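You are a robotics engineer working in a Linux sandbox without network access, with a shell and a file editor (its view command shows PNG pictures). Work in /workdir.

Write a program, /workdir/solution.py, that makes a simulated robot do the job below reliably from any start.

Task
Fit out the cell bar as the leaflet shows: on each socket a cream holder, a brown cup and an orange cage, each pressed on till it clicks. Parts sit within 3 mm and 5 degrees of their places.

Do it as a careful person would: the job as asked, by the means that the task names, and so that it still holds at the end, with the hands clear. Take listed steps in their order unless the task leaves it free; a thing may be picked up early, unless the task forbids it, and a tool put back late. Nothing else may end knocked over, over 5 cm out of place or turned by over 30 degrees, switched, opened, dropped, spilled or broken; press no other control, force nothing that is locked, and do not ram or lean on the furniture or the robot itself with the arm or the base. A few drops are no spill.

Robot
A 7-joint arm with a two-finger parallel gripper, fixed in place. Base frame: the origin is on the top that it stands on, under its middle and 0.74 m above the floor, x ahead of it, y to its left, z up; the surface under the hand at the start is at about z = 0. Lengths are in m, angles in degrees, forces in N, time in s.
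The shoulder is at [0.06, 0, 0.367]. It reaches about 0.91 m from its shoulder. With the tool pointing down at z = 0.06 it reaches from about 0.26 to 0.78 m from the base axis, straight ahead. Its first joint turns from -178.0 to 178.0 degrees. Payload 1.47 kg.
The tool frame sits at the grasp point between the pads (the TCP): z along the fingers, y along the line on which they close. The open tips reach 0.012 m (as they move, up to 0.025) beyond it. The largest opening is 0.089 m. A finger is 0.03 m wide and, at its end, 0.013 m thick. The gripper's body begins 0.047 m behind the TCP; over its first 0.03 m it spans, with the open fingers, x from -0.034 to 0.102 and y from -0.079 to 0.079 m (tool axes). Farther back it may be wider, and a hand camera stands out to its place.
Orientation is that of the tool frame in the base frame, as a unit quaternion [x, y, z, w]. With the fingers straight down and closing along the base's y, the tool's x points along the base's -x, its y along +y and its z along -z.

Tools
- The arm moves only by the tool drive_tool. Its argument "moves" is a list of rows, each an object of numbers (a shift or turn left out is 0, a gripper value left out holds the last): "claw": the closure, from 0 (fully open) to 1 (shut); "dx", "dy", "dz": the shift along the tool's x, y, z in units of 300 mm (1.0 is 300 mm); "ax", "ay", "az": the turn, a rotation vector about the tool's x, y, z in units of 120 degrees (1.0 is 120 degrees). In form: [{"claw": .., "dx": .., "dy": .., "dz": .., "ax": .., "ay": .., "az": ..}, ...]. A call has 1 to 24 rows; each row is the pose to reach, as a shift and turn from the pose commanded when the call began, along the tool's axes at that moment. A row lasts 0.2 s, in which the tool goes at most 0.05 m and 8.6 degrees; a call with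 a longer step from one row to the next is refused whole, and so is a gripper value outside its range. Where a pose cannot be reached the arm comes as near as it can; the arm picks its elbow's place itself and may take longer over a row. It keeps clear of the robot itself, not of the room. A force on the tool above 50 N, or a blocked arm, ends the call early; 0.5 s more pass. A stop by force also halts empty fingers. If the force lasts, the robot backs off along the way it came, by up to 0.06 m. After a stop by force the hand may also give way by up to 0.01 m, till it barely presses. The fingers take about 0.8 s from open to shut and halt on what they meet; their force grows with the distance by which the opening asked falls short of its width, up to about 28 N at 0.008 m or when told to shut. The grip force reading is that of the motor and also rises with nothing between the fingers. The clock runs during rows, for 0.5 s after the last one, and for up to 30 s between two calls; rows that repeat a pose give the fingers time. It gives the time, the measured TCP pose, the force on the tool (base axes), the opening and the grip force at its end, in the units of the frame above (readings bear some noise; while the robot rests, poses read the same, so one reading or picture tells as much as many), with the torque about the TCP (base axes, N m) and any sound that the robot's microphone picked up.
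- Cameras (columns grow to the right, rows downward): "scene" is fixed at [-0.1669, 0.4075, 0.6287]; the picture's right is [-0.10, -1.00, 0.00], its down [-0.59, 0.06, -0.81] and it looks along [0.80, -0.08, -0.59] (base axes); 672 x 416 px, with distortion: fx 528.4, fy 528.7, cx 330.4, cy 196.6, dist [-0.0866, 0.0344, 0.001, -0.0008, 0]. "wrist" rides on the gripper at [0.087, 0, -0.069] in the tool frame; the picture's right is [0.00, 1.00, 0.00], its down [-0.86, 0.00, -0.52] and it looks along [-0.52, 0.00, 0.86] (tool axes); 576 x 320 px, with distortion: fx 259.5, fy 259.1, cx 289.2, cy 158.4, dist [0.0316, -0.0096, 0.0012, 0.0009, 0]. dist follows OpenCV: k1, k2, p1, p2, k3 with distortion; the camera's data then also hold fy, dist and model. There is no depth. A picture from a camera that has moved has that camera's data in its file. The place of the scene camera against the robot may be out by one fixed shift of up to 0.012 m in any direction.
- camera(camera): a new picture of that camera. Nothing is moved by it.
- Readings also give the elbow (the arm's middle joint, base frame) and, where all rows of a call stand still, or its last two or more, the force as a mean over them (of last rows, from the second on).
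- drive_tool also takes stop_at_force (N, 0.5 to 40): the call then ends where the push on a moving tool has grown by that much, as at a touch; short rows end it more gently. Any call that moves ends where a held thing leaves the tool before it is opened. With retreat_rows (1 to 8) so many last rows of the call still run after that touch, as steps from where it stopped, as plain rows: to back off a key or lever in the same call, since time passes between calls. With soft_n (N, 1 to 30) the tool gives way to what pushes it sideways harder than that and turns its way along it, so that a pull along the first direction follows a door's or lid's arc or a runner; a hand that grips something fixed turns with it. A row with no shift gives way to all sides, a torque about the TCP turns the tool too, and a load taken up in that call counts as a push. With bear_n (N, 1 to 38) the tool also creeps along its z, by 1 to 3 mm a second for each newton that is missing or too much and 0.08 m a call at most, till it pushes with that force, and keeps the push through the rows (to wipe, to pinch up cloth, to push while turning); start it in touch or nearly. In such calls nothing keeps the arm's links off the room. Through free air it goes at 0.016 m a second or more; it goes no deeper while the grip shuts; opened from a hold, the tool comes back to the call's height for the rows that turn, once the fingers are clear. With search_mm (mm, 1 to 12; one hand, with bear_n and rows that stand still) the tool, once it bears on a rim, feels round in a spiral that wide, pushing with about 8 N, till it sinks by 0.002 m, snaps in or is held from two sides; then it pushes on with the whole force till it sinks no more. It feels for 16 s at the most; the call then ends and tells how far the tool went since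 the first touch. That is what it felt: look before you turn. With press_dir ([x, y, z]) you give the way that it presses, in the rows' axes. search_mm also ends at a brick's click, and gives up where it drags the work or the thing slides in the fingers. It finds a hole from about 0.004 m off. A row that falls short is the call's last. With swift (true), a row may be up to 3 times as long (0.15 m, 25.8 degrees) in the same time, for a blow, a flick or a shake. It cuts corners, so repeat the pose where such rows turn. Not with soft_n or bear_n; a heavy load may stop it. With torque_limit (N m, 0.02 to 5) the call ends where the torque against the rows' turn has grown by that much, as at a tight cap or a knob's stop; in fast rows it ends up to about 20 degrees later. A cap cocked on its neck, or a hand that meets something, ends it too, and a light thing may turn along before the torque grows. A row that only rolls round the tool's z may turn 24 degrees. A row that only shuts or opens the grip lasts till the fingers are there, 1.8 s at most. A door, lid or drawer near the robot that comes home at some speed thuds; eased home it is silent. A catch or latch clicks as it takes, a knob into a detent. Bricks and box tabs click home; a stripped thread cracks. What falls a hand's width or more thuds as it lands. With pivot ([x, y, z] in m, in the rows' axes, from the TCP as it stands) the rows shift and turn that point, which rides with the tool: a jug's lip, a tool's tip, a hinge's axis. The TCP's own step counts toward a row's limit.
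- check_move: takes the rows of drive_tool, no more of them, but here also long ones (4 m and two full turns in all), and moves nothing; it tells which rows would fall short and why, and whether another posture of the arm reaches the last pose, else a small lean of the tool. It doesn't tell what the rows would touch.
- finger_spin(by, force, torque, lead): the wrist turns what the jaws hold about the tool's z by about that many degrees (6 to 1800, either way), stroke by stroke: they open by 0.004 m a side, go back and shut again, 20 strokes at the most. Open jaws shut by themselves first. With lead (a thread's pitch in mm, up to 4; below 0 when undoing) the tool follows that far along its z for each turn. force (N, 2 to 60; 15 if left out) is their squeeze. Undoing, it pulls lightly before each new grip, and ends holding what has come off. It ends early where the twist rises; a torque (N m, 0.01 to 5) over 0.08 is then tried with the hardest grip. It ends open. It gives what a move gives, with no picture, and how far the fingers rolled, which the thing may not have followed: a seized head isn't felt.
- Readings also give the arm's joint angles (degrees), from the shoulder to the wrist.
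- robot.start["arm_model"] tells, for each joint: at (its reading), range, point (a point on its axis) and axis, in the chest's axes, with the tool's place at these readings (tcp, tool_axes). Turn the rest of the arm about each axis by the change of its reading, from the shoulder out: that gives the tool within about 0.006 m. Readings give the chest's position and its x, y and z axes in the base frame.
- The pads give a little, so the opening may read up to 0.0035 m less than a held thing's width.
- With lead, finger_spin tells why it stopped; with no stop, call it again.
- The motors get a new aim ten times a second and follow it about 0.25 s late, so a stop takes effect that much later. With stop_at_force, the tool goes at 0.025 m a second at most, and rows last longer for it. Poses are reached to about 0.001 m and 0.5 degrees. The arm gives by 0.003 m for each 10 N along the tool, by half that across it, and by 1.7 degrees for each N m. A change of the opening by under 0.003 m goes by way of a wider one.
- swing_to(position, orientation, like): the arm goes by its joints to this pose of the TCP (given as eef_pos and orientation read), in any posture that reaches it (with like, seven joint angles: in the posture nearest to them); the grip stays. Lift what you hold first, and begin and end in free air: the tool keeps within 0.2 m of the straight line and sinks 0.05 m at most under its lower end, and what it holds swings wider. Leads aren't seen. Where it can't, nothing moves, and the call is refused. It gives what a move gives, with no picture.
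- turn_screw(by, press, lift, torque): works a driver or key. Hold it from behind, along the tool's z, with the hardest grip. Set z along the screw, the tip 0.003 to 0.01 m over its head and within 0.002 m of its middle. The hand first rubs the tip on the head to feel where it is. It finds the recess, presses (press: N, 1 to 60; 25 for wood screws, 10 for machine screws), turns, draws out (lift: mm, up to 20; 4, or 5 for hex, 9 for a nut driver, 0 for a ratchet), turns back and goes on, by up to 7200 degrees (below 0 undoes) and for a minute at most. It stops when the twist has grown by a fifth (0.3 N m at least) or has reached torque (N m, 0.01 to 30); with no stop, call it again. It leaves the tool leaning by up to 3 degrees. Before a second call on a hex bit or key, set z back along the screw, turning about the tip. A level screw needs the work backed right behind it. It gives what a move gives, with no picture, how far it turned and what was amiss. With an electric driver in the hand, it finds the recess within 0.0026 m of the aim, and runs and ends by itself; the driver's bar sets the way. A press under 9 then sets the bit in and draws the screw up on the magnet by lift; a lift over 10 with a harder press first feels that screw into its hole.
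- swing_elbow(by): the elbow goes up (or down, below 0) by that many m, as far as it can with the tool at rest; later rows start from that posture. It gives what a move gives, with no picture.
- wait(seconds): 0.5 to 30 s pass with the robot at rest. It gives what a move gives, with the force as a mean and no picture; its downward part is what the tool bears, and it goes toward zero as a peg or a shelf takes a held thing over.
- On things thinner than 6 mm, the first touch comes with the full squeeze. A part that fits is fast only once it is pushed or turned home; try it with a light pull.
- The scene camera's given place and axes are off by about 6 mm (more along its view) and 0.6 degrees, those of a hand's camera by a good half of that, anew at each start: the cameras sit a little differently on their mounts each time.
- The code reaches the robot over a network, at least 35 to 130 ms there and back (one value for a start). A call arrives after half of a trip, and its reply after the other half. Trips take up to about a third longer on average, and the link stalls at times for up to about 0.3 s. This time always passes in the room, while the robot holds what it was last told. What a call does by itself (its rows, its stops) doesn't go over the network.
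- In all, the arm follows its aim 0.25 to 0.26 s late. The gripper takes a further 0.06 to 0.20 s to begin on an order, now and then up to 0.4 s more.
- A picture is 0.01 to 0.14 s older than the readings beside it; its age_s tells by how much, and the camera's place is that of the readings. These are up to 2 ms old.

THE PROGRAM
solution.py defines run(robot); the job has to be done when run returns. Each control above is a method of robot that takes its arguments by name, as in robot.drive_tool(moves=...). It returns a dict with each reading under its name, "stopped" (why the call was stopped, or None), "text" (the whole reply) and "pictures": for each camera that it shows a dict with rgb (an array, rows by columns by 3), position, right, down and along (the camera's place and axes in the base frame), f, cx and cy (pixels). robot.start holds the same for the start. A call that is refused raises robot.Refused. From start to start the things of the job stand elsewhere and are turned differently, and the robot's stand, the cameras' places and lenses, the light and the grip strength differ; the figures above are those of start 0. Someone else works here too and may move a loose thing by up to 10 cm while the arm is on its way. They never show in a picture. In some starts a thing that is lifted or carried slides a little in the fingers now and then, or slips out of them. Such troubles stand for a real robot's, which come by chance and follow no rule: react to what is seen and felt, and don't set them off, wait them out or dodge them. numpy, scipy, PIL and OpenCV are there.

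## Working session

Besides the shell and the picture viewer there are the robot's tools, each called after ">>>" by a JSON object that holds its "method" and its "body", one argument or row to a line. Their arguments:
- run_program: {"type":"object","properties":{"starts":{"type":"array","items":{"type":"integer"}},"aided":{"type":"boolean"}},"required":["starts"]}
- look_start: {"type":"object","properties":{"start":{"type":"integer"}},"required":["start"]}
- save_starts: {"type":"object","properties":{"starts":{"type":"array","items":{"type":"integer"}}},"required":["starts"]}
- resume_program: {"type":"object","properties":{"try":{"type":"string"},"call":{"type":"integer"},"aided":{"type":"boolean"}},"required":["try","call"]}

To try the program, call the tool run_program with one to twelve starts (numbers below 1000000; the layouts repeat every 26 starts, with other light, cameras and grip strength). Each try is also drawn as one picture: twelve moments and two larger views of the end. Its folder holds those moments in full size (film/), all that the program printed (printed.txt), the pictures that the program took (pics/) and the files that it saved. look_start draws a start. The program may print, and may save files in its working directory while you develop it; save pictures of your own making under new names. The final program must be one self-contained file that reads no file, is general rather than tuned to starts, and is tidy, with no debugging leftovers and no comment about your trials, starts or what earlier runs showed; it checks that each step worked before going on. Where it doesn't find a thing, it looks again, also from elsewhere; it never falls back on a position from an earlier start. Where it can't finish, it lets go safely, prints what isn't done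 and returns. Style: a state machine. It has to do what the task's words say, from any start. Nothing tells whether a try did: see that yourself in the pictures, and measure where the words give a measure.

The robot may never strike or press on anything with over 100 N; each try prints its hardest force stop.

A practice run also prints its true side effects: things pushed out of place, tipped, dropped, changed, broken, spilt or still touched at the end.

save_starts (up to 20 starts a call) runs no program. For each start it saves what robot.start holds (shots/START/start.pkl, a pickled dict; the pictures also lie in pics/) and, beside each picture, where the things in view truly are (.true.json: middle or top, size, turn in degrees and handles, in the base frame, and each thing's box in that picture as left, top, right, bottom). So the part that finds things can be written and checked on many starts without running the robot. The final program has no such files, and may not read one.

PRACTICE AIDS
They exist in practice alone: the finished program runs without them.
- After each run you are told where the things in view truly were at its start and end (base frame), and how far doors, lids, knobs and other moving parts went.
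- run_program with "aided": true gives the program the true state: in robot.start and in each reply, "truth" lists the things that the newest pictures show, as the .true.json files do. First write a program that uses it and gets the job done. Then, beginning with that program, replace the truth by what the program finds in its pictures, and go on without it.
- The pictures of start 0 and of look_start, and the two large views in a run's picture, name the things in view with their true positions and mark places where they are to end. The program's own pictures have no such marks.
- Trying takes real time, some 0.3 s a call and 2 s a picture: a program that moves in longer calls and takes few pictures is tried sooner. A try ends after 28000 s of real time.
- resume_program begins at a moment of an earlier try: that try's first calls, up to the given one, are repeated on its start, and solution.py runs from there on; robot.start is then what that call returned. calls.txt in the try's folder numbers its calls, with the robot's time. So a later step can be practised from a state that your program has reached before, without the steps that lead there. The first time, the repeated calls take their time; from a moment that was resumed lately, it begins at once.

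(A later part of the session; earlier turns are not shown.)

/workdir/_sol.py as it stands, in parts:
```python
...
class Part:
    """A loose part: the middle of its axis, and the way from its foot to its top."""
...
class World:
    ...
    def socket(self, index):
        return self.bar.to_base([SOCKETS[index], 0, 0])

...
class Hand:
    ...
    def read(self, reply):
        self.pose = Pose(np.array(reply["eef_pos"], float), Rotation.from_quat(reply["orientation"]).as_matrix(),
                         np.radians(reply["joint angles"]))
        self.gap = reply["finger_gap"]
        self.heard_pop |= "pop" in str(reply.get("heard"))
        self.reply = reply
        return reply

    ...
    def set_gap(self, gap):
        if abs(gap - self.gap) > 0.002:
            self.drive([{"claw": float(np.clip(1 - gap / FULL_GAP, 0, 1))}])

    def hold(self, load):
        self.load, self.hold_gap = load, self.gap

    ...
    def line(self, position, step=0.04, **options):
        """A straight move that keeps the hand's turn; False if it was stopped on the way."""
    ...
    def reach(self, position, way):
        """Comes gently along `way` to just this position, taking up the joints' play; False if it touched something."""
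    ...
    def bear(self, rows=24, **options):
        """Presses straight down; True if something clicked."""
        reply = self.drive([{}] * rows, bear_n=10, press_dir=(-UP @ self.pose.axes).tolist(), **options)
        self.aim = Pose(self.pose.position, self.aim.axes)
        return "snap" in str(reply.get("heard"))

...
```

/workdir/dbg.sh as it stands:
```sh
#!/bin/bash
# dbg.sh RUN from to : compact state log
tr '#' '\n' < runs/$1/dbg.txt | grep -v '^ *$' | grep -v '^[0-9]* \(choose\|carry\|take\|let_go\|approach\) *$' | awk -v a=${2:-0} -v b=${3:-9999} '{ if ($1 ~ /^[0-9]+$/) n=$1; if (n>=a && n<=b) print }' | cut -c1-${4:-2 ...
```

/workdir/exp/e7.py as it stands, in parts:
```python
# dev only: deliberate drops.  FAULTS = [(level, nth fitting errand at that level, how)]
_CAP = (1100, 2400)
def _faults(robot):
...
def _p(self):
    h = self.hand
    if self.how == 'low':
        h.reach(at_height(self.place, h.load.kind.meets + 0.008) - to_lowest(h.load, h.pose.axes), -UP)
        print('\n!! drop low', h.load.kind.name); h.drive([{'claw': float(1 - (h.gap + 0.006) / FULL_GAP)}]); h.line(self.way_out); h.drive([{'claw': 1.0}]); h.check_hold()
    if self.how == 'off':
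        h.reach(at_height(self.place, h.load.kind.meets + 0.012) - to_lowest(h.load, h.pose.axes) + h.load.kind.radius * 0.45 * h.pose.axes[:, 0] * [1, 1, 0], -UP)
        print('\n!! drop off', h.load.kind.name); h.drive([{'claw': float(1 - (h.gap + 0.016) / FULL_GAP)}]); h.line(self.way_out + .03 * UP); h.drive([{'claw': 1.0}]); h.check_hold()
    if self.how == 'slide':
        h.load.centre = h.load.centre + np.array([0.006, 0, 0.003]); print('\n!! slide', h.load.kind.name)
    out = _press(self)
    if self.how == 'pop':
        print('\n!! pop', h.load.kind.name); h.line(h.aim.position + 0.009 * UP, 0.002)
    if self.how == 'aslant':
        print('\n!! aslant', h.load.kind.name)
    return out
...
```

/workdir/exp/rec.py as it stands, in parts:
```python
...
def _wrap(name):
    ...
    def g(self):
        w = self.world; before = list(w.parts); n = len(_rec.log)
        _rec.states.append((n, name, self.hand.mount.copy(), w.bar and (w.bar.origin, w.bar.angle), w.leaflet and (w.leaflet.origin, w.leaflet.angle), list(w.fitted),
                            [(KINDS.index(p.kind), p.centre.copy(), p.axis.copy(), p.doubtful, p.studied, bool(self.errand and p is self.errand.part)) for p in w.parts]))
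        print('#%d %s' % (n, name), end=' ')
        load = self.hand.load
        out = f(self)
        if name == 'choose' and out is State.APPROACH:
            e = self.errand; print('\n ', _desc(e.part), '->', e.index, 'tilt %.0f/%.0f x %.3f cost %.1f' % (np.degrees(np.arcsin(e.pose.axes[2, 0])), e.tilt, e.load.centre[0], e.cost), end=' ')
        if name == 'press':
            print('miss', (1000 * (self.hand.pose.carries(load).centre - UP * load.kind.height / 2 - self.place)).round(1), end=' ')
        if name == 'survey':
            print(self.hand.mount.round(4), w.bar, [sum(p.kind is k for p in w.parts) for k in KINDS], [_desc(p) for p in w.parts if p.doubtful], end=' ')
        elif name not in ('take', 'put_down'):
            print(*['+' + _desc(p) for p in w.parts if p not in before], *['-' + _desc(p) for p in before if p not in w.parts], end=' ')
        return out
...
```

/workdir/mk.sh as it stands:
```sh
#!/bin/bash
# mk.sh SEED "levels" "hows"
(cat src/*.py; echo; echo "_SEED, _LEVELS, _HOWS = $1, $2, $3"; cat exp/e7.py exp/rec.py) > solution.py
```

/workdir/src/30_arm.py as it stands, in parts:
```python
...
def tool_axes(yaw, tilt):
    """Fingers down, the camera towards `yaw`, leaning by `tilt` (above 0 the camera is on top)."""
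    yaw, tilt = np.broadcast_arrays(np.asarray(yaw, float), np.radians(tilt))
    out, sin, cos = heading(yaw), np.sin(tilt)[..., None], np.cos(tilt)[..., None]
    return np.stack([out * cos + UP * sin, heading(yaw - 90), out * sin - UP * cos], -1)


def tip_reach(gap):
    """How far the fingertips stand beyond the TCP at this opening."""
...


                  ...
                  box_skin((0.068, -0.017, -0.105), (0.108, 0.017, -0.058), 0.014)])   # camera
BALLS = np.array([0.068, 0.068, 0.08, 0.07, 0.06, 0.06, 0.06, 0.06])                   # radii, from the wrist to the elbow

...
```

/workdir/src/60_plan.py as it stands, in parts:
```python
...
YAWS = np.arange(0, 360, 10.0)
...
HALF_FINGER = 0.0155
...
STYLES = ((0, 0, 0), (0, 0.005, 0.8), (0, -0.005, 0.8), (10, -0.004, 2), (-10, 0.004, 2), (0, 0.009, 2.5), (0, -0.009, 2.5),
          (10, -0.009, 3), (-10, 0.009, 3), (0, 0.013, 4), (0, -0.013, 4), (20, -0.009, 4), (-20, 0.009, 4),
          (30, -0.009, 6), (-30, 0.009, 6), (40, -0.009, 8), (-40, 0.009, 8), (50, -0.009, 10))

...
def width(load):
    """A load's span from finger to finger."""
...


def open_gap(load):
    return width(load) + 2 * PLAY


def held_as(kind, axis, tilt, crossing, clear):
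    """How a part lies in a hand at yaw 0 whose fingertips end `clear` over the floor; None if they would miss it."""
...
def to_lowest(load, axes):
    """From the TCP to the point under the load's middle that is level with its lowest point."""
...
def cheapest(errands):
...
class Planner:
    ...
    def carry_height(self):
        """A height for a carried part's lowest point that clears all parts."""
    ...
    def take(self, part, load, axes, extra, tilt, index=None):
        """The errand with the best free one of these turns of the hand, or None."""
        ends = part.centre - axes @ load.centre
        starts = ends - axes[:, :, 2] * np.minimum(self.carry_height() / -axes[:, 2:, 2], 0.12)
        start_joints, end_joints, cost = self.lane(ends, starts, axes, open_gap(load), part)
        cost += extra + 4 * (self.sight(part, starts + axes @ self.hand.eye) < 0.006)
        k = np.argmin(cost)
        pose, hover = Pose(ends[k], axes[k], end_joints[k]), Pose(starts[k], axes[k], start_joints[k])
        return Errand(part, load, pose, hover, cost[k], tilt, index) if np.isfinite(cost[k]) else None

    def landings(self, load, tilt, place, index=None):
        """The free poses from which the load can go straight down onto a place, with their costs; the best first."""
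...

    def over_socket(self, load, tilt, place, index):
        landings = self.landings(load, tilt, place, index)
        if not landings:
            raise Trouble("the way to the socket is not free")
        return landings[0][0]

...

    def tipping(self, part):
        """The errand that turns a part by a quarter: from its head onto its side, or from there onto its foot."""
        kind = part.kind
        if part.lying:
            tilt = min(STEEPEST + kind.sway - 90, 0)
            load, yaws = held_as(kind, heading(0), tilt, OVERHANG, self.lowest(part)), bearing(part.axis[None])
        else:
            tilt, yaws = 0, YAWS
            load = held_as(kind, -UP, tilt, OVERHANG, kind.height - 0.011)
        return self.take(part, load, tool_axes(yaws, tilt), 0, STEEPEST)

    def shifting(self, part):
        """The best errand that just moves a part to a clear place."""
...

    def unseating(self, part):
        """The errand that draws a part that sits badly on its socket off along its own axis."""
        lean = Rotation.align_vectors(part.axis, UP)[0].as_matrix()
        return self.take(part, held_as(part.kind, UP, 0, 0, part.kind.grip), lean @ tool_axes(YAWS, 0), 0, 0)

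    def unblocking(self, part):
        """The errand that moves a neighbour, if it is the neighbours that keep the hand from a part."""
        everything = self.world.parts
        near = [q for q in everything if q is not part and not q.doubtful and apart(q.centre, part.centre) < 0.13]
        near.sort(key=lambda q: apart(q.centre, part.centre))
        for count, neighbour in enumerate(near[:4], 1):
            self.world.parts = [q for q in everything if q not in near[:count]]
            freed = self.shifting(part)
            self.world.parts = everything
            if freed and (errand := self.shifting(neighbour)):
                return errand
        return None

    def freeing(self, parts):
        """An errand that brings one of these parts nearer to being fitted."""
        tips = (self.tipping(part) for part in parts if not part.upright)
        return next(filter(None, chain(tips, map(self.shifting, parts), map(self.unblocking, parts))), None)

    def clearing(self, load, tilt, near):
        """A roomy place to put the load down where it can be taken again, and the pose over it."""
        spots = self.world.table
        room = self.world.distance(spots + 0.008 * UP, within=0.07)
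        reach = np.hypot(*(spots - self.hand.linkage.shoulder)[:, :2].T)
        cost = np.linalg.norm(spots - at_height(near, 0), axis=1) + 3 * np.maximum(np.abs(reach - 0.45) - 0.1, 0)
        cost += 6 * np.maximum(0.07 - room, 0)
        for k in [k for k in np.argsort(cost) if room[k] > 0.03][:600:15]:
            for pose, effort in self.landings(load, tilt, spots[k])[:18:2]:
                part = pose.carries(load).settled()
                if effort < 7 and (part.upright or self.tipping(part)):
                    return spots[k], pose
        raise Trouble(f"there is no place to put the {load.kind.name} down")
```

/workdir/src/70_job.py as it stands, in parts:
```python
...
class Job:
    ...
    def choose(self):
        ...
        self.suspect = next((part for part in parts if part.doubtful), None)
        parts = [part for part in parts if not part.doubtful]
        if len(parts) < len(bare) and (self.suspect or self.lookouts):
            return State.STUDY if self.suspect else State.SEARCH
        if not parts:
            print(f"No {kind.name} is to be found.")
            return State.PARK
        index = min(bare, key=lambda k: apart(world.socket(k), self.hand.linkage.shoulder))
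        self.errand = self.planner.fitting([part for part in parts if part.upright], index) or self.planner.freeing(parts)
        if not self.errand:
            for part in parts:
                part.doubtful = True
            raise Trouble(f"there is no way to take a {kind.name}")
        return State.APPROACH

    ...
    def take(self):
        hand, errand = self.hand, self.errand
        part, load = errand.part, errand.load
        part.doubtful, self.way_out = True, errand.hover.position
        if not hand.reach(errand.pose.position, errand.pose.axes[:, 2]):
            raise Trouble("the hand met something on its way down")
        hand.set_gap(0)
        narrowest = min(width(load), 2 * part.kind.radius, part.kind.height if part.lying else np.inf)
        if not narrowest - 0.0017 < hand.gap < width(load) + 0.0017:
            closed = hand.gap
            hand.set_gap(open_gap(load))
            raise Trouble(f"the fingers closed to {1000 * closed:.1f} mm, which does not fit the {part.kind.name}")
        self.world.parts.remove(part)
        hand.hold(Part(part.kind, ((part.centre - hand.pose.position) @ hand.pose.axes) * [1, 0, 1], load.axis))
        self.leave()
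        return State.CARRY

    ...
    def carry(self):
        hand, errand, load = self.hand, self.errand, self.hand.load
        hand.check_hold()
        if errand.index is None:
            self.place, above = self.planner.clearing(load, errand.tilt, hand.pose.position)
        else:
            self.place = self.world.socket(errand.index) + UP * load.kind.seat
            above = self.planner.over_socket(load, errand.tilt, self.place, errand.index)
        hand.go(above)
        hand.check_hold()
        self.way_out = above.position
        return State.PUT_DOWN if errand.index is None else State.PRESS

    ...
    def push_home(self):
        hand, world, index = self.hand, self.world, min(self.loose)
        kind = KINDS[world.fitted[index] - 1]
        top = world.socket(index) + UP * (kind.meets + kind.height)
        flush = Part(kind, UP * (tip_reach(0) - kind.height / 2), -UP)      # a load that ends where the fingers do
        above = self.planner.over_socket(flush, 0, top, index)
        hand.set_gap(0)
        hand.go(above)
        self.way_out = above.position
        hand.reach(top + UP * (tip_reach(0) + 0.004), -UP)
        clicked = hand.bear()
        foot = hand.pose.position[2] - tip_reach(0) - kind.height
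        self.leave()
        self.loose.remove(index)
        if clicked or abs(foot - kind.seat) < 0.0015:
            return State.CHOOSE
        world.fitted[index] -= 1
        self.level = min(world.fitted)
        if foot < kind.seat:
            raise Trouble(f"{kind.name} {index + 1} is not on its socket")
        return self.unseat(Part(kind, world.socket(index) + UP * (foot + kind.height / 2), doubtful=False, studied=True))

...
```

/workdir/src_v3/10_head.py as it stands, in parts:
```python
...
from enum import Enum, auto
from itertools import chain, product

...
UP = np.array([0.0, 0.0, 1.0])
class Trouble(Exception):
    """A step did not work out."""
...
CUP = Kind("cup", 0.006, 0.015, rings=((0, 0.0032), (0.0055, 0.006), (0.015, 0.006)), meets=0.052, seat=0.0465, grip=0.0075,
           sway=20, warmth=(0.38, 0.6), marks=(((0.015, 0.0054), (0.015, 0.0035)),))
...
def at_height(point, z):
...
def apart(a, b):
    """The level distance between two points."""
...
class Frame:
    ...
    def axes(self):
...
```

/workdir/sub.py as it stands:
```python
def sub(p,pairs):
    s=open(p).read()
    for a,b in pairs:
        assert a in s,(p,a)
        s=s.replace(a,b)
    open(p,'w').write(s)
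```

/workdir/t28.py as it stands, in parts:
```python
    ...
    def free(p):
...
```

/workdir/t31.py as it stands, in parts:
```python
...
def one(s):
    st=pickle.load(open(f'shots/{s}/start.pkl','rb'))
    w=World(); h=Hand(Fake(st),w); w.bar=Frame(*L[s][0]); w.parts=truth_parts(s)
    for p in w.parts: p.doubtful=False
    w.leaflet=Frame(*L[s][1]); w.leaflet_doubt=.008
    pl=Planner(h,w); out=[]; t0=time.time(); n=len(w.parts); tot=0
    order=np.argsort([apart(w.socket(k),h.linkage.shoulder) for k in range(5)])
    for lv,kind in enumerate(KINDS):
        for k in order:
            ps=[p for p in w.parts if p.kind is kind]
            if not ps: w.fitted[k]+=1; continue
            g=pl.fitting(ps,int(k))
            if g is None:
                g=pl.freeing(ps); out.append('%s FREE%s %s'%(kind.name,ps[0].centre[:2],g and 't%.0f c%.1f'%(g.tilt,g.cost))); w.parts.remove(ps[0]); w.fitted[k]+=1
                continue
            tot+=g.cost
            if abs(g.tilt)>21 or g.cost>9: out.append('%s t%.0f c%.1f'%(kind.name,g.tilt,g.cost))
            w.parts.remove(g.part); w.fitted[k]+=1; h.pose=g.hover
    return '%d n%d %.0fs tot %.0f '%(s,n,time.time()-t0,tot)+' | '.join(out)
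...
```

```bash
cd /workdir; cat > /tmp/ed.py <<'E'
from sub import sub
sub('src/30_arm.py',[("0.08, 0.07, 0.06, 0.06, 0.06, 0.06])","0.08, 0.05, 0.05, 0.05, 0.05, 0.05])")])
s=open('src/60_plan.py').read()
a=s.index('    def over_socket('); b=s.index('    def tipping(')
s=s[:a]+'''    def seatings(self, load, tilt, index):
        return self.landings(load, tilt, self.world.socket(index) + UP * load.kind.seat, index)

    def fitting_grips(self, kind, index):
        """The grips with which a part can be put on this socket, the plainest first: load, tilt and cost."""
        for tilt, crossing, extra in STYLES:
            load = held_as(kind, UP, tilt, crossing, kind.grip)
            if load and (seatings := self.seatings(load, tilt, index)):
                yield load, tilt, extra, seatings[0][1]

    def fitting(self, parts, index):
        """The best errand that takes one of these upright parts to the socket."""
        best = None
        for load, tilt, extra, effort in self.fitting_grips(parts[0].kind, index) if parts else ():
            if not best or best.cost >= extra + 1:
                best = cheapest([best] + [self.take(part, load, tool_axes(YAWS, tilt), extra + effort, tilt, index) for part in parts])
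            if best and best.cost < extra + 1:
                break
        return best

    def pushing(self, kind, index):
        """The pose from which the shut fingers can press on a socket's part, and that part as it then lies to the hand."""
        for tilt in (0, -10, 10, -20, 20):
            up = UP @ tool_axes(0, tilt)
            load = Part(kind, [-HALF_FINGER * np.sign(tilt), 0, tip_reach(0)] - up * kind.height / 2, up)
            for pose, _ in self.seatings(load, tilt, index):
                return pose, load
        raise Trouble("the way to the socket is not free")

'''+s[b:]
a=s.index('    def unseating('); b=s.index('    def clearing(')
s=s[:a]+'''    def unseating(self, part):
        """The best errand that takes off a part that sits badly on its socket."""
        lean = Rotation.align_vectors(part.axis, UP)[0].as_matrix()
        return cheapest(self.take(part, load, lean @ tool_axes(YAWS, tilt), extra, tilt) for tilt, crossing, extra in STYLES
                        if (load := held_as(part.kind, UP, tilt, crossing, part.kind.grip)))

    def unblocking(self, place, is_free, spared=None):
        """The errand that moves a part near a place, if it is such parts that keep it from being free."""
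        everything = self.world.parts
        near = [q for q in everything if q is not spared and not q.doubtful and apart(q.centre, place) < 0.16]
        near.sort(key=lambda q: apart(q.centre, place))
        for count, neighbour in enumerate(near[:5], 1):
            self.world.parts = [q for q in everything if q not in near[:count]]
            freed = is_free()
            self.world.parts = everything
            if freed and (errand := self.shifting(neighbour)):
                return errand
        return None

    def freeing(self, parts):
        """An errand that brings one of these parts nearer to being fitted."""
        tips = (self.tipping(part) for part in parts if not part.upright)
        others = (self.unblocking(part.centre, partial(self.shifting, part), part) for part in parts)
        return next(filter(None, chain(tips, map(self.shifting, parts), others)), None)

    def errand(self, parts, index):
        """The next errand towards putting one of these parts on the socket, or None."""
        def socket_is_free():
            return any(self.fitting_grips(parts[0].kind, index))

        if not socket_is_free():
            return self.unblocking(self.world.socket(index), socket_is_free)
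        return self.fitting([part for part in parts if part.upright], index) or self.freeing(parts)

'''+s[b:]
open('src/60_plan.py','w').write(s)
sub('src/60_plan.py',[("np.minimum(self.carry_height() / -axes[:, 2:, 2], 0.12)","np.minimum(self.carry_height() / np.maximum(-axes[:, 2:, 2], 0.1), 0.12)")])
sub('src/10_head.py',[("from itertools import","from functools import partial\nfrom itertools import")])
sub('src/70_job.py',[
("""        self.errand = self.planner.fitting([part for part in parts if part.upright], index) or self.planner.freeing(parts)
""","""        self.errand = self.planner.errand(parts, index)
"""),
("""            raise Trouble(f"there is no way to take a {kind.name}")
""","""            self.setbacks += 2
            raise Trouble(f"there is no way to bring a {kind.name} to socket {index + 1}")
"""),
("""        narrowest = min(width(load), 2 * part.kind.radius, part.kind.height if part.lying else np.inf)
        if not narrowest - 0.0017 < hand.gap < width(load) + 0.0017:
            closed = hand.gap
            hand.set_gap(open_gap(load))
            raise Trouble(f"the fingers closed to {1000 * closed:.1f} mm, which does not fit the {part.kind.name}")
""","""        if abs(hand.gap - width(load)) > 0.0017:      # what is held askew is put down again, if it comes up freely
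            closed, errand.index = hand.gap, None
            if closed < CUP.radius or not hand.line(hand.aim.position + 0.008 * UP, stop_at_force=4):
                hand.set_gap(open_gap(load))
                raise Trouble(f"the fingers closed to {1000 * closed:.1f} mm, but not on a loose {part.kind.name}")
"""),
("""        hand.set_gap(0)
        if abs(hand.gap - width(load))""","""        hand.set_gap(0)
        held = Part(part.kind, ((part.centre - hand.pose.position) @ hand.pose.axes) * [1, 0, 1], load.axis)
        if abs(hand.gap - width(load))"""),
("""        hand.hold(Part(part.kind, ((part.centre - hand.pose.position) @ hand.pose.axes) * [1, 0, 1], load.axis))
""","""        hand.hold(held)
"""),
("""        if errand.index is None:
            self.place, above = self.planner.clearing(load, errand.tilt, hand.pose.position)
        else:
            self.place = self.world.socket(errand.index) + UP * load.kind.seat
            above = self.planner.over_socket(load, errand.tilt, self.place, errand.index)
""","""        seatings = errand.index is not None and self.planner.seatings(load, errand.tilt, errand.index)
        if seatings:
            self.place, above = self.world.socket(errand.index), seatings[0][0]
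        else:
            errand.index = None
            self.place, above = self.planner.clearing(load, errand.tilt, hand.pose.position)
"""),
("""        top = world.socket(index) + UP * (kind.meets + kind.height)
        flush = Part(kind, UP * (tip_reach(0) - kind.height / 2), -UP)      # a load that ends where the fingers do
        above = self.planner.over_socket(flush, 0, top, index)
""","""        above, load = self.planner.pushing(kind, index)
"""),
("""        hand.reach(top + UP * (tip_reach(0) + 0.004), -UP)
        clicked = hand.bear()
        foot = hand.pose.position[2] - tip_reach(0) - kind.height
""","""        hand.reach(at_height(world.socket(index), kind.meets + 0.004) - to_lowest(load, above.axes), -UP)
        clicked = hand.bear()
        foot = (hand.pose.position + to_lowest(load, above.axes))[2]
"""),
("abs(foot - kind.seat) < 0.0015:","abs(foot - kind.seat) < 0.002:")])
sub('exp/rec.py',[("- self.place)).round(1)","- at_height(self.place, load.kind.seat))).round(1)")])
sub('t31.py',[("""            g=pl.fitting(ps,int(k))
""","""            ng=len(list(pl.fitting_grips(kind,int(k)))) if k==order[0] or k==order[-1] else 9
            if ng<3: out.append('%s s%d grips %d'%(kind.name,k,ng))
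            g=pl.fitting(ps,int(k))
""")])
E
PYTHONPATH=. python /tmp/ed.py; sed -i 's/_sol.BALLS\[:\]=\[0.068.*/pass/' t36.py; python t36.py | cut -c1-420;  python t31.py
```

```text
runs/030_start2 274 Frame(origin=array([ 0.3397, -0.024 ,  0.    ]), angle=np.float64(0.00991582613494884)) Frame(origin=array([ 0.4059, -0.2336,  0.    ]), angle=182.0) [1, 1, 1, 1, 1] [('cage', array([0.566, 0.073]), np.False_), ('cage', array([0.387, 0.069]), np.False_), ('cage', array([ 0.458, -0.167]), np.False_), ('cage', array([ 0.383, -0.077]), np.False_), ('cage', array([ 0.289, -0.187]), np.False_)]
[ 0.2397 -0.024   0.    ]
[(0, 0, []), (0, 0.005, []), (0, -0.005, []), (10, -0.004, []), (-10, 0.004, []), (0, 0.009, []), (0, -0.009, []), (10, -0.009, []), (-10, 0.009, []), (0, 0.013, []), (0, -0.013, []), (20, -0.009, (2, 4.4)), (-20, 0.009, (7, 1.0)), (30, -0.009, None), (-30, 0.009, None), (40, -0.009, None), (-40, 0.009, None), (50, -0.009, None)]
[(0, 0, []), (0, 0.005, []), (0, -0.005, []), (10, -0.004, []), (-10, 0.004, []), (0, 0.009, []), (0, -0.009, []), (10, -0.009, []), (-10, 0.009, []), (0, 0.013, []), (0, -0.013, []), (20, -0.009, (2, 4.4)), (-20, 0.009, (7, 1.0)), (30, -0.009, None), (-30, 0.009, None), (40, -0.009, None), (-40, 0.009, None), (50, -0.009, None)]
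0 [ -8. -12.   0. 178.   1.   6. 172.] [ 0.129   0.122   0.0465  0.0146 -0.0132  0.0493  0.1119  0.1349] [[ 0.289 -0.03   0.311]
 [ 0.282 -0.029  0.36 ]
 [ 0.207 -0.019  0.352]
 [ 0.176 -0.015  0.414]
 [ 0.144 -0.011  0.477]
 [ 0.112 -0.007  0.539]
 [ 0.081 -0.002  0.602]
 [ 0.049  0.002  0.665]]
runs/030_start17 79 Frame(origin=array([ 0.3904, -0.0255,  0.    ]), angle=np.float64(0.014490841125232893)) Frame(origin=array([ 0.4497, -0.2705,  0.    ]), angle=191.0) [1, 1, 1, 0, 0] [('cage', array([ 0.649, -0.065]), np.False_), ('cage', array([0.533, 0.081]), np.False_), ('cage', array([ 0.222, -0.176]), np.False_), ('cage', array([0.368, 0.042]), np.False_), ('cage', array([0.337, 0.141]), np.False_)]
[ 0.2904 -0.0255  0.    ]
[(0, 0, []), (0, 0.005, []), (0, -0.005, []), (10, -0.004, (10, 1.3)), (-10, 0.004, (14, 0.8)), (0, 0.009, []), (0, -0.009, []), (10, -0.009, (8, 1.5)), (-10, 0.009, (12, 1.0)), (0, 0.013, []), (0, -0.013, []), (20, -0.009, (14, 1.4)), (-20, 0.009, (19, 0.8)), (30, -0.009, (16, 1.6)), (-30, 0.009, (22, 0.8)), (40, -0.009, (12, 1.6)), (-40, 0.009, (21, 0.8)), (50, -0.009, (6, 3.5))]
[(0, 0, []), (0, 0.005, []), (0, -0.005, []), (10, -0.004, (10, 1.3)), (-10, 0.004, (14, 0.8)), (0, 0.009, []), (0, -0.009, []), (10, -0.009, (8, 1.5)), (-10, 0.009, (12, 1.0)), (0, 0.013, []), (0, -0.013, []), (20, -0.009, (14, 1.4)), (-20, 0.009, (19, 0.8)), (30, -0.009, (16, 1.6)), (-30, 0.009, (22, 0.8)), (40, -0.009, (12, 1.6)), (-40, 0.009, (21, 0.8)), (50, -0.009, (6, 3.5))]
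34 [ -7.  -1.   0. 176.   0.   5. 172.] [0.1168 0.1298 0.0538 0.0322 0.0105 0.0373 0.1041 0.1709] [[ 0.29  -0.026  0.275]
 [ 0.29  -0.026  0.325]
 [ 0.215 -0.017  0.327]
 [ 0.193 -0.015  0.394]
 [ 0.172 -0.012  0.46 ]
 [ 0.15  -0.01   0.527]
 [ 0.129 -0.008  0.594]
 [ 0.107 -0.005  0.661]]
0 n15 21s tot 4 
1 n14 19s tot 13 
2 n14 23s tot 35 cup s0 grips 1
3 n15 26s tot 12 
4 n15 23s tot 7 
5 n15 29s tot 35 cage t-30 c7.1 | cage t-30 c7.0
6 n15 22s tot 8 
7 n15 26s tot 9 cup FREE[0.16  0.036] t-30 c8.4
8 n15 22s tot 2 
9 n15 24s tot 9 
10 n15 24s tot 10 
11 n15 25s tot 15 
12 n15 21s tot 14 
13 n15 27s tot 12 cup FREE[ 0.202 -0.001] t-30 c6.6
14 n15 24s tot 11 
15 n15 29s tot 35 cage t-30 c8.8
16 n15 28s tot 28 cup s0 grips 2 | cup FREE[0.208 0.015] t-30 c6.4 | cup FREE[ 0.097 -0.15 ] t-30 c6.4
17 n15 30s tot 24 
18 n15 24s tot 18 
19 n15 24s tot 8 
20 n15 23s tot 9 
21 n15 27s tot 7 cup FREE[0.801 0.37 ] t40 c8.7
22 n15 21s tot 5 
23 n15 27s tot 17 
24 n15 24s tot 18 
25 n15 25s tot 13 
```

```bash
cd /workdir; cat > /tmp/ed.py <<'E'
from sub import sub
sub('src/60_plan.py',[("""            if not best or best.cost >= extra + 1:
                best = cheapest([best] + [self.take(part, load, tool_axes(YAWS, tilt), extra + effort, tilt, index) for part in parts])
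            if best and best.cost < extra + 1:
                break
""","""            if best and best.cost < extra + 1:
                break
            best = cheapest([best] + [self.take(part, load, tool_axes(YAWS, tilt), extra + effort, tilt, index) for part in parts])
"""),
("(30, -0.009, 6), (-30, 0.009, 6), (40,","(30, -0.009, 6), (-30, 0.009, 6), (30, -0.011, 7), (-30, 0.011, 7), (40,")])
E
PYTHONPATH=. python /tmp/ed.py; ./mk.sh 5 "(0,1,2)" "('off','off','pop')"; sed -i "s/h.line(h.aim.position + 0.009 \* UP, 0.002)/h.line(h.aim.position + 0.012 * UP, 0.002)/" exp/e7.py;  ./mk.sh 5 "(0,1,2)" "('off','off','pop')"; sed -i 's/_CAP = (1100, 2400)/_CAP = (800, 1500)/' exp/e7.py solution.py
```

```text
(no output)
```

>>> {"method": "run_program", "body": {
  "starts": [3,2,24,17,7,13,16]
}}

```text
start 3: the program crashed; ended at 1312 s after 800 calls; force stops 0; side effects: none; picture: runs/031_start3/film.png
truly, at the start (base frame, m): cup holder middle [0.38, -0.66, 0.008], turned -177.0 degrees; cell cup middle [0.135, -0.462, 0.008], turned -3.0 degrees; queen cage middle [0.097, -0.665, 0.034], turned -62.0 degrees; cup holder middle [0.335, -0.625, 0.008], turned -132.0 degrees; cell cup middle [0.239, -0.186, 0.008], turned -106.0 degrees; queen cage middle [0.317, -0.359, 0.034], turned 66.0 degrees; cup holder middle [0.347, -0.539, 0.008], turned -141.0 degrees; cell cup middle [0.263, -0.711, 0.008], turned 151.0 degrees; queen cage middle [0.201, -0.211, 0.034], turned -93.0 degrees; cup holder middle [0.36, -0.49, 0.008], turned -154.0 degrees; cell cup middle [0.098, -0.489, 0.008], turned -171.0 degrees; queen cage middle [0.071, -0.403, 0.034], turned 80.0 degrees; cup holder middle [0.095, -0.194, 0.008], turned 89.0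 degrees; cell cup middle [0.31, -0.434, 0.008], turned -139.0 degrees; queen cage middle [0.389, -0.348, 0.034], turned -32.0 degrees; cell bar leaflet middle [-0.103, -0.406, 0.133], turned 89.0 degrees
truly, at the end (base frame, m): queen cage middle [0.225, -0.49, 0.065], turned -44.0 degrees; queen cage middle [0.225, -0.34, 0.065], turned 56.0 degrees; cell cup middle [0.225, -0.54, 0.054], turned -4.0 degrees; queen cage middle [0.114, -0.535, 0.034], turned 59.0 degrees; queen cage middle [0.225, -0.44, 0.065], turned 101.0 degrees; cup holder middle [0.225, -0.54, 0.044], turned 89.0 degrees; queen cage middle [0.225, -0.39, 0.065], turned 17.0 degrees; cell bar leaflet middle [-0.103, -0.406, 0.133], turned 89.0 degrees
!! faults {(0, 3): 'off', (1, 3): 'off', (2, 4): 'off'}
!! drop off holder
PRESS: the holder has slipped: the fingers are 0.2 mm apart
CARRY: the cup has slipped: the fingers are 0.4 mm apart
CARRY: the cup has slipped: the fingers are 0.0 mm apart
CARRY: the cup has slipped: the fingers are 0.0 mm apart
!! drop off cup
PRESS: the cup has slipped: the fingers are 0.1 mm apart
!! drop off cage
PRESS: the cage has slipped: the fingers are 0.0 mm apart
real 1123 s cpu 92 s
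DEV CAP

start 2: the program ran to its end; ended at 853 s after 491 calls; force stops 0; side effects: none; picture: runs/031_start2/film.png
truly, at the start (base frame, m): cup holder middle [0.4, -0.165, 0.008], turned 106.0 degrees; cell cup middle [0.542, -0.171, 0.008], turned 106.0 degrees; queen cage middle [0.566, 0.072, 0.034], turned 57.0 degrees; cup holder middle [0.544, -0.11, 0.008], turned -92.0 degrees; cell cup middle [0.461, 0.071, 0.008], turned 21.0 degrees; queen cage middle [0.383, -0.078, 0.034], turned 127.0 degrees; cup holder middle [0.274, 0.097, 0.008], turned 162.0 degrees; cell cup middle [0.27, 0.049, 0.008], turned 110.0 degrees; queen cage middle [0.458, -0.168, 0.034], turned 171.0 degrees; cup holder middle [0.352, -0.166, 0.008], turned -96.0 degrees; queen cage middle [0.388, 0.068, 0.034], turned 132.0 degrees; cup holder middle [0.332, 0.102, 0.008], turned 99.0 degrees; cell cup middle [0.193, 0.11, 0.008], turned -166.0 degrees; queen cage middle [0.29, -0.188, 0.034], turned 171.0 degrees; cell bar leaflet middle [0.411, -0.333, 0.133], turned -180.0 degrees
truly, at the end (base frame, m): queen cage middle [0.24, -0.025, 0.065], turned 106.0 degrees; queen cage middle [0.39, -0.025, 0.065], turned -139.0 degrees; queen cage middle [0.34, -0.025, 0.065], turned 112.0 degrees; queen cage middle [0.29, -0.025, 0.065], turned 113.0 degrees; cup holder middle [0.44, -0.025, 0.044], turned -74.0 degrees; cell cup middle [0.435, -0.026, 0.058], turned 47.0 degrees; queen cage middle [0.383, -0.057, 0.031], turned -97.0 degrees; cell bar leaflet middle [0.411, -0.333, 0.133], turned -180.0 degrees
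!! faults {(0, 2): 'off', (1, 4): 'off', (2, 2): 'off'}
!! drop off holder
PRESS: the holder has slipped: the fingers are 0.0 mm apart
!! drop off cup
PRESS: the cup has slipped: the fingers are 0.0 mm apart
!! drop off cage
PRESS: the cage has slipped: the fingers are 0.0 mm apart
CHOOSE: there is no way to bring a cage to socket 5
CHOOSE: there is no way to bring a cage to socket 5
CHOOSE: there is no way to bring a cage to socket 5
Not done: cage 5
real 808 s cpu 78 s

start 24: the program ran to its end; ended at 837 s after 477 calls; force stops 0; side effects: none; picture: runs/031_start24/film.png
truly, at the start (base frame, m): cup holder middle [0.42, -0.011, 0.008], turned 80.0 degrees; cell cup middle [0.495, -0.008, 0.008], turned -60.0 degrees; queen cage middle [0.6, 0.179, 0.034], turned 169.0 degrees; cup holder middle [0.287, 0.171, 0.008], turned 177.0 degrees; cell cup middle [0.453, 0.139, 0.008], turned 14.0 degrees; queen cage middle [0.305, -0.083, 0.034], turned -80.0 degrees; cup holder middle [0.43, 0.223, 0.008], turned -9.0 degrees; cell cup middle [0.436, -0.083, 0.008], turned -17.0 degrees; queen cage middle [0.326, 0.125, 0.034], turned 37.0 degrees; cup holder middle [0.344, -0.014, 0.008], turned -136.0 degrees; cell cup middle [0.408, 0.141, 0.008], turned 33.0 degrees; queen cage middle [0.199, 0.134, 0.034], turned 150.0 degrees; cup holder middle [0.485, 0.188, 0.008], turned 66.0 degrees; cell cup middle [0.202, -0.035, 0.008], turned 123.0 degrees; queen cage middle [0.333, 0.195, 0.034], turned -8.0 degrees; cell bar leaflet middle [0.446, -0.247, 0.133], turned 173.0 degrees
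truly, at the end (base frame, m): queen cage middle [0.34, 0.075, 0.065], turned 169.0 degrees; queen cage middle [0.49, 0.075, 0.065], turned -49.0 degrees; queen cage middle [0.39, 0.075, 0.065], turned 106.0 degrees; queen cage middle [0.54, 0.075, 0.065], turned 14.0 degrees; queen cage middle [0.44, 0.075, 0.065], turned -28.0 degrees; cell bar leaflet middle [0.446, -0.247, 0.133], turned 173.0 degrees
!! faults {(0, 2): 'off', (1, 2): 'off', (2, 4): 'off'}
!! drop off holder
PRESS: the holder has slipped: the fingers are 0.1 mm apart
!! drop off cup
PRESS: the cup has slipped: the fingers are 0.0 mm apart
!! drop off cage
PRESS: the cage has slipped: the fingers are 0.0 mm apart
All five holders, cups and cages are on.
real 833 s cpu 62 s

start 17: the program ran to its end; ended at 763 s after 425 calls; force stops 0; side effects: none; picture: runs/031_start17/film.png
truly, at the start (base frame, m): cup holder middle [0.49, -0.177, 0.008], turned -172.0 degrees; cell cup middle [0.305, 0.062, 0.008], turned 121.0 degrees; queen cage middle [0.533, 0.081, 0.034], turned 180.0 degrees; cup holder middle [0.579, -0.15, 0.008], turned -18.0 degrees; cell cup middle [0.37, -0.11, 0.008], turned -41.0 degrees; queen cage middle [0.337, 0.141, 0.034], turned 102.0 degrees; cup holder middle [0.309, -0.098, 0.008], turned 62.0 degrees; cell cup middle [0.662, 0.039, 0.008], turned -149.0 degrees; queen cage middle [0.649, -0.064, 0.034], turned -108.0 degrees; cup holder middle [0.292, 0.112, 0.008], turned -37.0 degrees; cell cup middle [0.464, -0.105, 0.008], turned -23.0 degrees; queen cage middle [0.367, 0.043, 0.034], turned -128.0 degrees; cup holder middle [0.424, -0.094, 0.008], turned -169.0 degrees; cell cup middle [0.209, -0.109, 0.008], turned -172.0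 degrees; queen cage middle [0.221, -0.176, 0.034], turned 97.0 degrees; cell bar leaflet middle [0.466, -0.364, 0.133], turned -169.0 degrees
truly, at the end (base frame, m): queen cage middle [0.29, -0.025, 0.065], turned -62.0 degrees; queen cage middle [0.39, -0.025, 0.065], turned 71.0 degrees; queen cage middle [0.49, -0.025, 0.065], turned 81.0 degrees; queen cage middle [0.34, -0.025, 0.065], turned -139.0 degrees; queen cage middle [0.44, -0.025, 0.065], turned 136.0 degrees; cell bar leaflet middle [0.466, -0.364, 0.133], turned -169.0 degrees
!! faults {(0, 2): 'pop', (1, 3): 'off', (2, 0): 'off'}
TAKE: the fingers closed to 0.0 mm, but not on a loose holder
!! pop holder
!! drop off cup
PRESS: the cup has slipped: the fingers are 0.2 mm apart
!! drop off cage
PRESS: the cage has slipped: the fingers are 0.0 mm apart
All five holders, cups and cages are on.
real 758 s cpu 67 s

start 7: the program ran to its end; ended at 925 s after 531 calls; force stops 0; side effects: none; picture: runs/031_start7/film.png
truly, at the start (base frame, m): cup holder middle [0.629, 0.089, 0.008], turned -30.0 degrees; cell cup middle [0.431, -0.054, 0.008], turned -35.0 degrees; queen cage middle [0.445, 0.17, 0.034], turned -166.0 degrees; cup holder middle [0.595, 0.215, 0.008], turned -54.0 degrees; cell cup middle [0.669, 0.092, 0.008], turned -100.0 degrees; queen cage middle [0.372, -0.01, 0.034], turned -177.0 degrees; cup holder middle [0.477, 0.228, 0.008], turned -175.0 degrees; cell cup middle [0.589, 0.169, 0.008], turned 86.0 degrees; queen cage middle [0.473, -0.028, 0.034], turned -122.0 degrees; cup holder middle [0.175, 0.252, 0.008], turned 149.0 degrees; cell cup middle [0.304, 0.205, 0.008], turned -118.0 degrees; queen cage middle [0.565, -0.079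, 0.034], turned -105.0 degrees; cup holder middle [0.535, 0.154, 0.008], turned -173.0 degrees; cell cup middle [0.16, 0.036, 0.008], turned 10.0 degrees; queen cage middle [0.358, -0.063, 0.034], turned 159.0 degrees; cell bar leaflet middle [0.442, -0.266, 0.133], turned -166.0 degrees
truly, at the end (base frame, m): queen cage middle [0.29, 0.075, 0.065], turned -65.0 degrees; queen cage middle [0.44, 0.075, 0.065], turned -165.0 degrees; queen cage middle [0.34, 0.075, 0.065], turned -102.0 degrees; queen cage middle [0.49, 0.075, 0.065], turned -180.0 degrees; queen cage middle [0.39, 0.075, 0.065], turned 180.0 degrees; cell bar leaflet middle [0.442, -0.266, 0.133], turned -166.0 degrees
!! faults {(0, 3): 'pop', (1, 0): 'off', (2, 0): 'off'}
!! pop holder
!! drop off cup
PRESS: the cup has slipped: the fingers are 0.2 mm apart
!! drop off cage
PRESS: the cage has slipped: the fingers are 0.0 mm apart
All five holders, cups and cages are on.
real 908 s cpu 71 s

start 13: the program ran to its end; ended at 935 s after 500 calls; force stops 0; side effects: none; picture: runs/031_start13/film.png
truly, at the start (base frame, m): cup holder middle [0.651, 0.031, 0.008], turned 173.0 degrees; cell cup middle [0.693, 0.032, 0.008], turned -148.0 degrees; queen cage middle [0.303, -0.078, 0.034], turned -61.0 degrees; cup holder middle [0.692, 0.144, 0.008], turned -1.0 degrees; cell cup middle [0.35, 0.081, 0.008], turned 162.0 degrees; queen cage middle [0.417, -0.094, 0.034], turned 97.0 degrees; cup holder middle [0.382, 0.127, 0.008], turned -12.0 degrees; cell cup middle [0.428, 0.169, 0.008], turned 108.0 degrees; queen cage middle [0.515, 0.076, 0.034], turned -46.0 degrees; cup holder middle [0.289, 0.149, 0.008], turned 33.0 degrees; cell cup middle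 [0.202, -0.001, 0.008], turned 20.0 degrees; queen cage middle [0.639, -0.04, 0.034], turned 54.0 degrees; cup holder middle [0.421, 0.102, 0.008], turned -75.0 degrees; cell cup middle [0.353, -0.139, 0.008], turned -82.0 degrees; queen cage middle [0.208, 0.115, 0.034], turned 80.0 degrees
truly, at the end (base frame, m): queen cage middle [0.49, 0.025, 0.065], turned -21.0 degrees; queen cage middle [0.44, 0.025, 0.065], turned 128.0 degrees; queen cage middle [0.34, 0.025, 0.065], turned -45.0 degrees; queen cage middle [0.39, 0.025, 0.065], turned 134.0 degrees; queen cage middle [0.54, 0.025, 0.065], turned 41.0 degrees; cell bar leaflet middle [0.474, -0.278, 0.133], turned -179.0 degrees
!! faults {(0, 2): 'pop', (1, 3): 'off', (2, 3): 'off'}
!! pop holder
!! drop off cup
PRESS: the cup has slipped: the fingers are 0.3 mm apart
PRESS: the cup did not click
CARRY: the cup has slipped: the fingers are 0.0 mm apart
!! drop off cage
PRESS: the cage has slipped: the fingers are 0.0 mm apart
All five holders, cups and cages are on.
real 885 s cpu 64 s

start 16: the program ran to its end; ended at 737 s after 397 calls; force stops 0; side effects: none; picture: runs/031_start16/film.png
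truly, at the start (base frame, m): cup holder middle [0.42, -0.222, 0.008], turned 16.0 degrees; cell cup middle [0.533, -0.136, 0.008], turned -72.0 degrees; queen cage middle [0.593, -0.052, 0.034], turned 0.0 degrees; cup holder middle [0.449, 0.009, 0.008], turned 126.0 degrees; cell cup middle [0.327, -0.136, 0.008], turned 26.0 degrees; queen cage middle [0.261, 0.037, 0.034], turned 42.0 degrees; cup holder middle [0.27, -0.152, 0.008], turned 111.0 degrees; cell cup middle [0.208, 0.015, 0.008], turned -10.0 degrees; queen cage middle [0.456, 0.054, 0.034], turned -168.0 degrees; cup holder middle [0.543, -0.085, 0.008], turned 14.0 degrees; cell cup middle [0.097, -0.15, 0.008], turned -164.0 degrees; queen cage middle [0.432, -0.152, 0.034], turned 89.0 degrees; cup holder middle [0.341, -0.014, 0.008], turned 30.0 degrees; cell cup middle [0.236, -0.241, 0.008], turned 1.0 degrees; queen cage middle [0.37, -0.2, 0.034], turned -14.0 degrees
truly, at the end (base frame, m): queen cage middle [0.192, -0.286, 0.014], turned 86.0 degrees; cup holder middle [0.44, -0.075, 0.044], turned 36.0 degrees; queen cage middle [0.34, -0.075, 0.065], turned 12.0 degrees; cell cup middle [0.44, -0.075, 0.054], turned -29.0 degrees; queen cage middle [0.29, -0.075, 0.065], turned 82.0 degrees; queen cage middle [0.24, -0.075, 0.065], turned 89.0 degrees; queen cage middle [0.39, -0.075, 0.065], turned 6.0 degrees; cell bar leaflet middle [0.325, -0.404, 0.133], turned 176.0 degrees
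!! faults {(0, 0): 'pop', (1, 3): 'pop', (2, 0): 'off'}
!! pop holder
TAKE: the fingers closed to 0.0 mm, but not on a loose cup
!! pop cup
!! drop off cage
PRESS: the cage has slipped: the fingers are 0.1 mm apart
Not done: cage 5
real 727 s cpu 70 s
```

```bash
cd /workdir; ./dbg.sh 031_start3 130 800 | grep -v 'press miss\|put_down *$\|recover *$\|inspect *$\|search *$' | cut -c1-150; echo; ./dbg.sh 031_start2 360 500 | grep -v 'press miss'| cut -c1-150; echo; ./dbg.sh 031_start16 270 400 | cut -c1-150; for s in 7 13 16; do ./dbg.sh 031_start$s | grep -A2 'tilt -30' | cut -c1-100; done; python t29.py | grep '/03' | cut -c1-150
```

```text
  cup(0.099,-0.490,0.007 up) -> 3 tilt 0/0 x 0.000 cost 0.0  
149 carry CARRY: the cup has slipped: the fingers are 0.4 mm apart
151 inspect +cup(0.169,-0.534,0.006 ly-32?) 
156 study +cup(0.169,-0.532,0.006 ly-35) -cup(0.169,-0.534,0.006 ly-32?) 
  cup(0.238,-0.188,0.007 up) -> 3 tilt 0/0 x 0.000 cost 0.8  
  cup(0.262,-0.711,0.007 up) -> 2 tilt 10/10 x -0.004 cost 2.6  
  cup(0.262,-0.712,0.007 up) -> 2 tilt 10/10 x -0.004 cost 2.4  
189 carry CARRY: the cup has slipped: the fingers are 0.0 mm apart
191 inspect +cup(0.264,-0.745,0.006 ly86?) 
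196 study +cup(0.264,-0.744,0.006 ly87) -cup(0.264,-0.745,0.006 ly86?) 
  cup(0.113,-0.414,0.006 ly111) -> None tilt 0/0 x 0.000 cost 2.8  
220 study +cup(0.110,-0.484,0.006 ly70) -cup(0.104,-0.481,0.006 ly70?) 
  cup(0.110,-0.484,0.006 ly70) -> None tilt -4/66 x -0.011 cost 5.2  
244 study +cup(0.122,-0.445,0.007 up) -cup(0.124,-0.441,0.007 up?) 
  cup(0.122,-0.445,0.007 up) -> 2 tilt 0/0 x 0.000 cost 0.0  
262 carry CARRY: the cup has slipped: the fingers are 0.0 mm apart
264 inspect +cup(0.127,-0.457,0.007 up?) 
269 study +cup(0.125,-0.457,0.007 down) -cup(0.127,-0.457,0.007 up?) 
  cup(0.125,-0.457,0.007 down) -> None tilt 0/66 x -0.011 cost 0.1  
293 study +cup(0.337,-0.492,0.006 ly-157) -cup(0.334,-0.492,0.006 ly-160?) 
  cup(0.337,-0.492,0.006 ly-157) -> None tilt -4/66 x -0.011 cost 1.1  
318 study +cup(0.356,-0.508,0.007 up) -cup(0.353,-0.509,0.007 up?) 
  cup(0.356,-0.508,0.007 up) -> 2 tilt 0/0 x 0.000 cost 0.0  
  cup(0.169,-0.532,0.006 ly-35) -> None tilt 0/0 x 0.005 cost 4.0  
361 study +cup(0.111,-0.531,0.006 ly-2) -cup(0.116,-0.531,0.006 ly45?) 
  cup(0.111,-0.531,0.006 ly-2) -> None tilt -4/66 x -0.011 cost 1.0  
386 study +cup(0.344,-0.479,0.006 ly-150) -cup(0.354,-0.472,0.007 up?) 
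  cup(0.344,-0.479,0.006 ly-150) -> None tilt -4/66 x -0.011 cost 1.1  
412 study +cup(0.366,-0.490,0.007 up) -cup(0.365,-0.492,0.007 up?) 
  cup(0.366,-0.490,0.007 up) -> 1 tilt 0/0 x 0.000 cost 0.0  
431 press 
!! drop off cup
PRESS: the cup has slipped: the fingers are 0.1 mm apart
453 search +cup(-0.003,-0.523,0.006 ly88?) 
457 study +cup(-0.003,-0.523,0.006 ly89) -cup(-0.003,-0.523,0.006 ly88?) 
  cup(0.264,-0.744,0.006 ly87) -> None tilt 20/20 x -0.008 cost 4.7  
480 study +cup(0.119,-0.528,0.006 ly145) -cup(0.115,-0.540,0.006 ly80?) 
  cup(0.119,-0.528,0.006 ly145) -> None tilt -4/66 x -0.011 cost 1.3  
505 study +cup(0.037,-0.452,0.006 ly128) -cup(0.035,-0.450,0.007 up?) 
  cup(-0.003,-0.523,0.006 ly89) -> None tilt 0/0 x -0.009 cost 4.1  
531 study +cup(0.064,-0.532,0.006 ly99) -cup(0.065,-0.531,0.006 ly100?) 
  cup(0.064,-0.532,0.006 ly99) -> None tilt -4/66 x -0.011 cost 1.7  
557 study +cup(0.328,-0.472,0.007 up) -cup(0.325,-0.471,0.007 up?) 
  cup(0.328,-0.472,0.007 up) -> 1 tilt 0/0 x 0.000 cost 0.0  
  cup(0.037,-0.452,0.006 ly128) -> None tilt 0/0 x 0.000 cost 0.9  
599 study +cup(0.063,-0.491,0.006 ly129) -cup(0.062,-0.491,0.006 ly130?) 
  cup(0.063,-0.491,0.006 ly129) -> None tilt -4/66 x -0.011 cost 4.7  
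625 study +cup(0.146,-0.424,0.006 ly46) -cup(0.135,-0.431,0.007 up?) 
  cup(0.146,-0.424,0.006 ly46) -> None tilt -4/66 x -0.011 cost 2.8  
652 study +cup(0.358,-0.471,0.007 up) -cup(0.355,-0.471,0.007 up?) 
  cup(0.358,-0.471,0.007 up) -> 0 tilt 0/0 x 0.000 cost 0.0  
  cage(0.317,-0.360,0.034 up) -> 4 tilt 0/0 x 0.000 cost 0.0  
  cage(0.389,-0.349,0.034 up) -> 3 tilt 0/0 x 0.000 cost 0.4  
  cage(0.071,-0.405,0.034 up) -> 2 tilt 0/0 x 0.000 cost 0.0  
  cage(0.098,-0.666,0.034 up) -> 1 tilt 0/0 x 0.000 cost 0.0  
  cage(0.201,-0.212,0.034 up) -> 0 tilt 0/0 x 0.000 cost 0.6  
751 press 
!! drop off cage
PRESS: the cage has slipped: the fingers are 0.0 mm apart
773 search +cage(0.099,-0.710,0.013 ly58?) 
777 study +cage(0.100,-0.709,0.013 ly58) -cage(0.099,-0.710,0.013 ly58?) 
  cage(0.100,-0.709,0.013 ly58) -> None tilt -18/66 x -0.012 cost 0.2  

362 search  
365 search  
365 search  
370 search  
  cage(0.458,-0.167,0.034 up) -> 2 tilt 0/0 x 0.000 cost 0.4  
  cage(0.383,-0.077,0.034 up) -> 3 tilt 0/0 x 0.000 cost 0.3  
388 study +cage(0.382,-0.081,0.034 down) -cage(0.383,-0.077,0.034 up?) 
  cage(0.382,-0.081,0.034 down) -> None tilt 0/66 x -0.011 cost 0.2  
406 put_down 
413 study +cage(0.468,-0.148,0.013 ly29) +cage(0.385,-0.055,0.029 ly-7?) -cage(0.469,-0.143,0.013 ly-150?) 
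422 study +cage(0.383,-0.056,0.029 ly-6) -cage(0.385,-0.055,0.029 ly-7?) 
  cage(0.468,-0.148,0.013 ly29) -> None tilt -18/66 x -0.012 cost 1.1  
441 put_down 
448 study +cage(0.512,-0.131,0.034 up) -cage(0.509,-0.134,0.034 up?) 
  cage(0.512,-0.131,0.034 up) -> 3 tilt 0/0 x 0.000 cost 0.4  
472 choose CHOOSE: there is no way to bring a cage to socket 5
472 recover  
474 study +cage(0.383,-0.055,0.029 ly-7) -cage(0.383,-0.056,0.029 ly-6?) 
481 choose CHOOSE: there is no way to bring a cage to socket 5
481 recover  
483 study +cage(0.383,-0.055,0.029 ly-6) -cage(0.383,-0.055,0.029 ly-7?) 
489 choose CHOOSE: there is no way to bring a cage to socket 5
489 recover  
491 park  Not done: cage 5

283 press 
!! drop off cage
PRESS: the cage has slipped: the fingers are 0.1 mm apart
289 recover  
292 inspect  
297 search  
301 search  
305 search  
309 search  
309 search  
313 search  
317 search  
321 search  
326 search  
330 search  
  cage(0.432,-0.153,0.034 up) -> 0 tilt -20/-20 x 0.013 cost 4.6  
330 approach +cage(0.190,-0.287,0.013 ly175?) 
339 press miss [-0.6  1.2 -0.2]  
345 study -cage(0.190,-0.287,0.013 ly175?) 
  cage(0.456,0.053,0.034 up) -> 1 tilt -10/-10 x 0.006 cost 2.8  
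362 press miss [-1.4  0.   0. ]  
  cage(0.371,0.064,0.034 up) -> 2 tilt 0/0 x 0.000 cost 0.0  
376 press miss [-0.4  0.7  0. ]  
  cage(0.371,-0.201,0.034 up) -> 3 tilt 0/0 x 0.000 cost 0.0  
390 press miss [0.4 0.9 0.3]  
397 choose No cage is to be found.
397 park  Not done: cage 5
  cup(0.160,0.036,0.007 up) -> 3 tilt -30/-30 x 0.012 cost 8.5  
207 press miss [-0.8  0.4 -0.4]  
  cup(0.259,-0.003,0.006 ly-4) -> None tilt -20/-20 x 0.008 cost 8.0  
  cup(0.202,-0.001,0.007 up) -> 3 tilt -30/-30 x 0.012 cost 8.1  
265 press miss [-0.2  0.6 -0.4]  
  cup(0.538,-0.065,0.007 down) -> None tilt 0/66 x -0.011 cost 0.0  
  cup(0.099,-0.151,0.007 up) -> 3 tilt -30/-30 x 0.012 cost 7.7  
185 press 
!! pop cup
runs/030_start17 63 drive_tool press ['heard: pop'] model 0.072 ball 5 [-10.  13.   4. 156.  -6.  11.  41.] ["joints allow a turn about the tool's z o
runs/031_start13 65 drive_tool press ['heard: pop'] model 0.074 ball 6 [  8.  18.  -3. 148.  -1.  14.  -4.] ["joints allow a turn about the tool's z o
runs/031_start13 413 drive_tool take ['heard: pop'] model 0.120 ball 7 [ -8.  38.   2. 102.  15.  69. -56.] ['mean force', "joints allow a turn about 
runs/031_start16 32 drive_tool press ['heard: pop'] model 0.033 ball 5 [-26.   3.   2. 166.   4.  31.   2.] ["joints allow a turn about the tool's z o
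runs/031_start16 190 drive_tool press ['heard: pop'] model 0.115 ball 6 [-16.  25.   1. 127.   3.  58.   4.] ["joints allow a turn about the tool's z 
runs/031_start17 93 drive_tool press ['heard: pop'] model 0.070 ball 5 [ -5.  13.   1. 156.   1.  11. -95.] ["joints allow a turn about the tool's z o
runs/031_start7 74 drive_tool press ['heard: pop'] model 0.076 ball 6 [ 11.  19.   0. 146.   0.  16.  11.] ["joints allow a turn about the tool's z of
```

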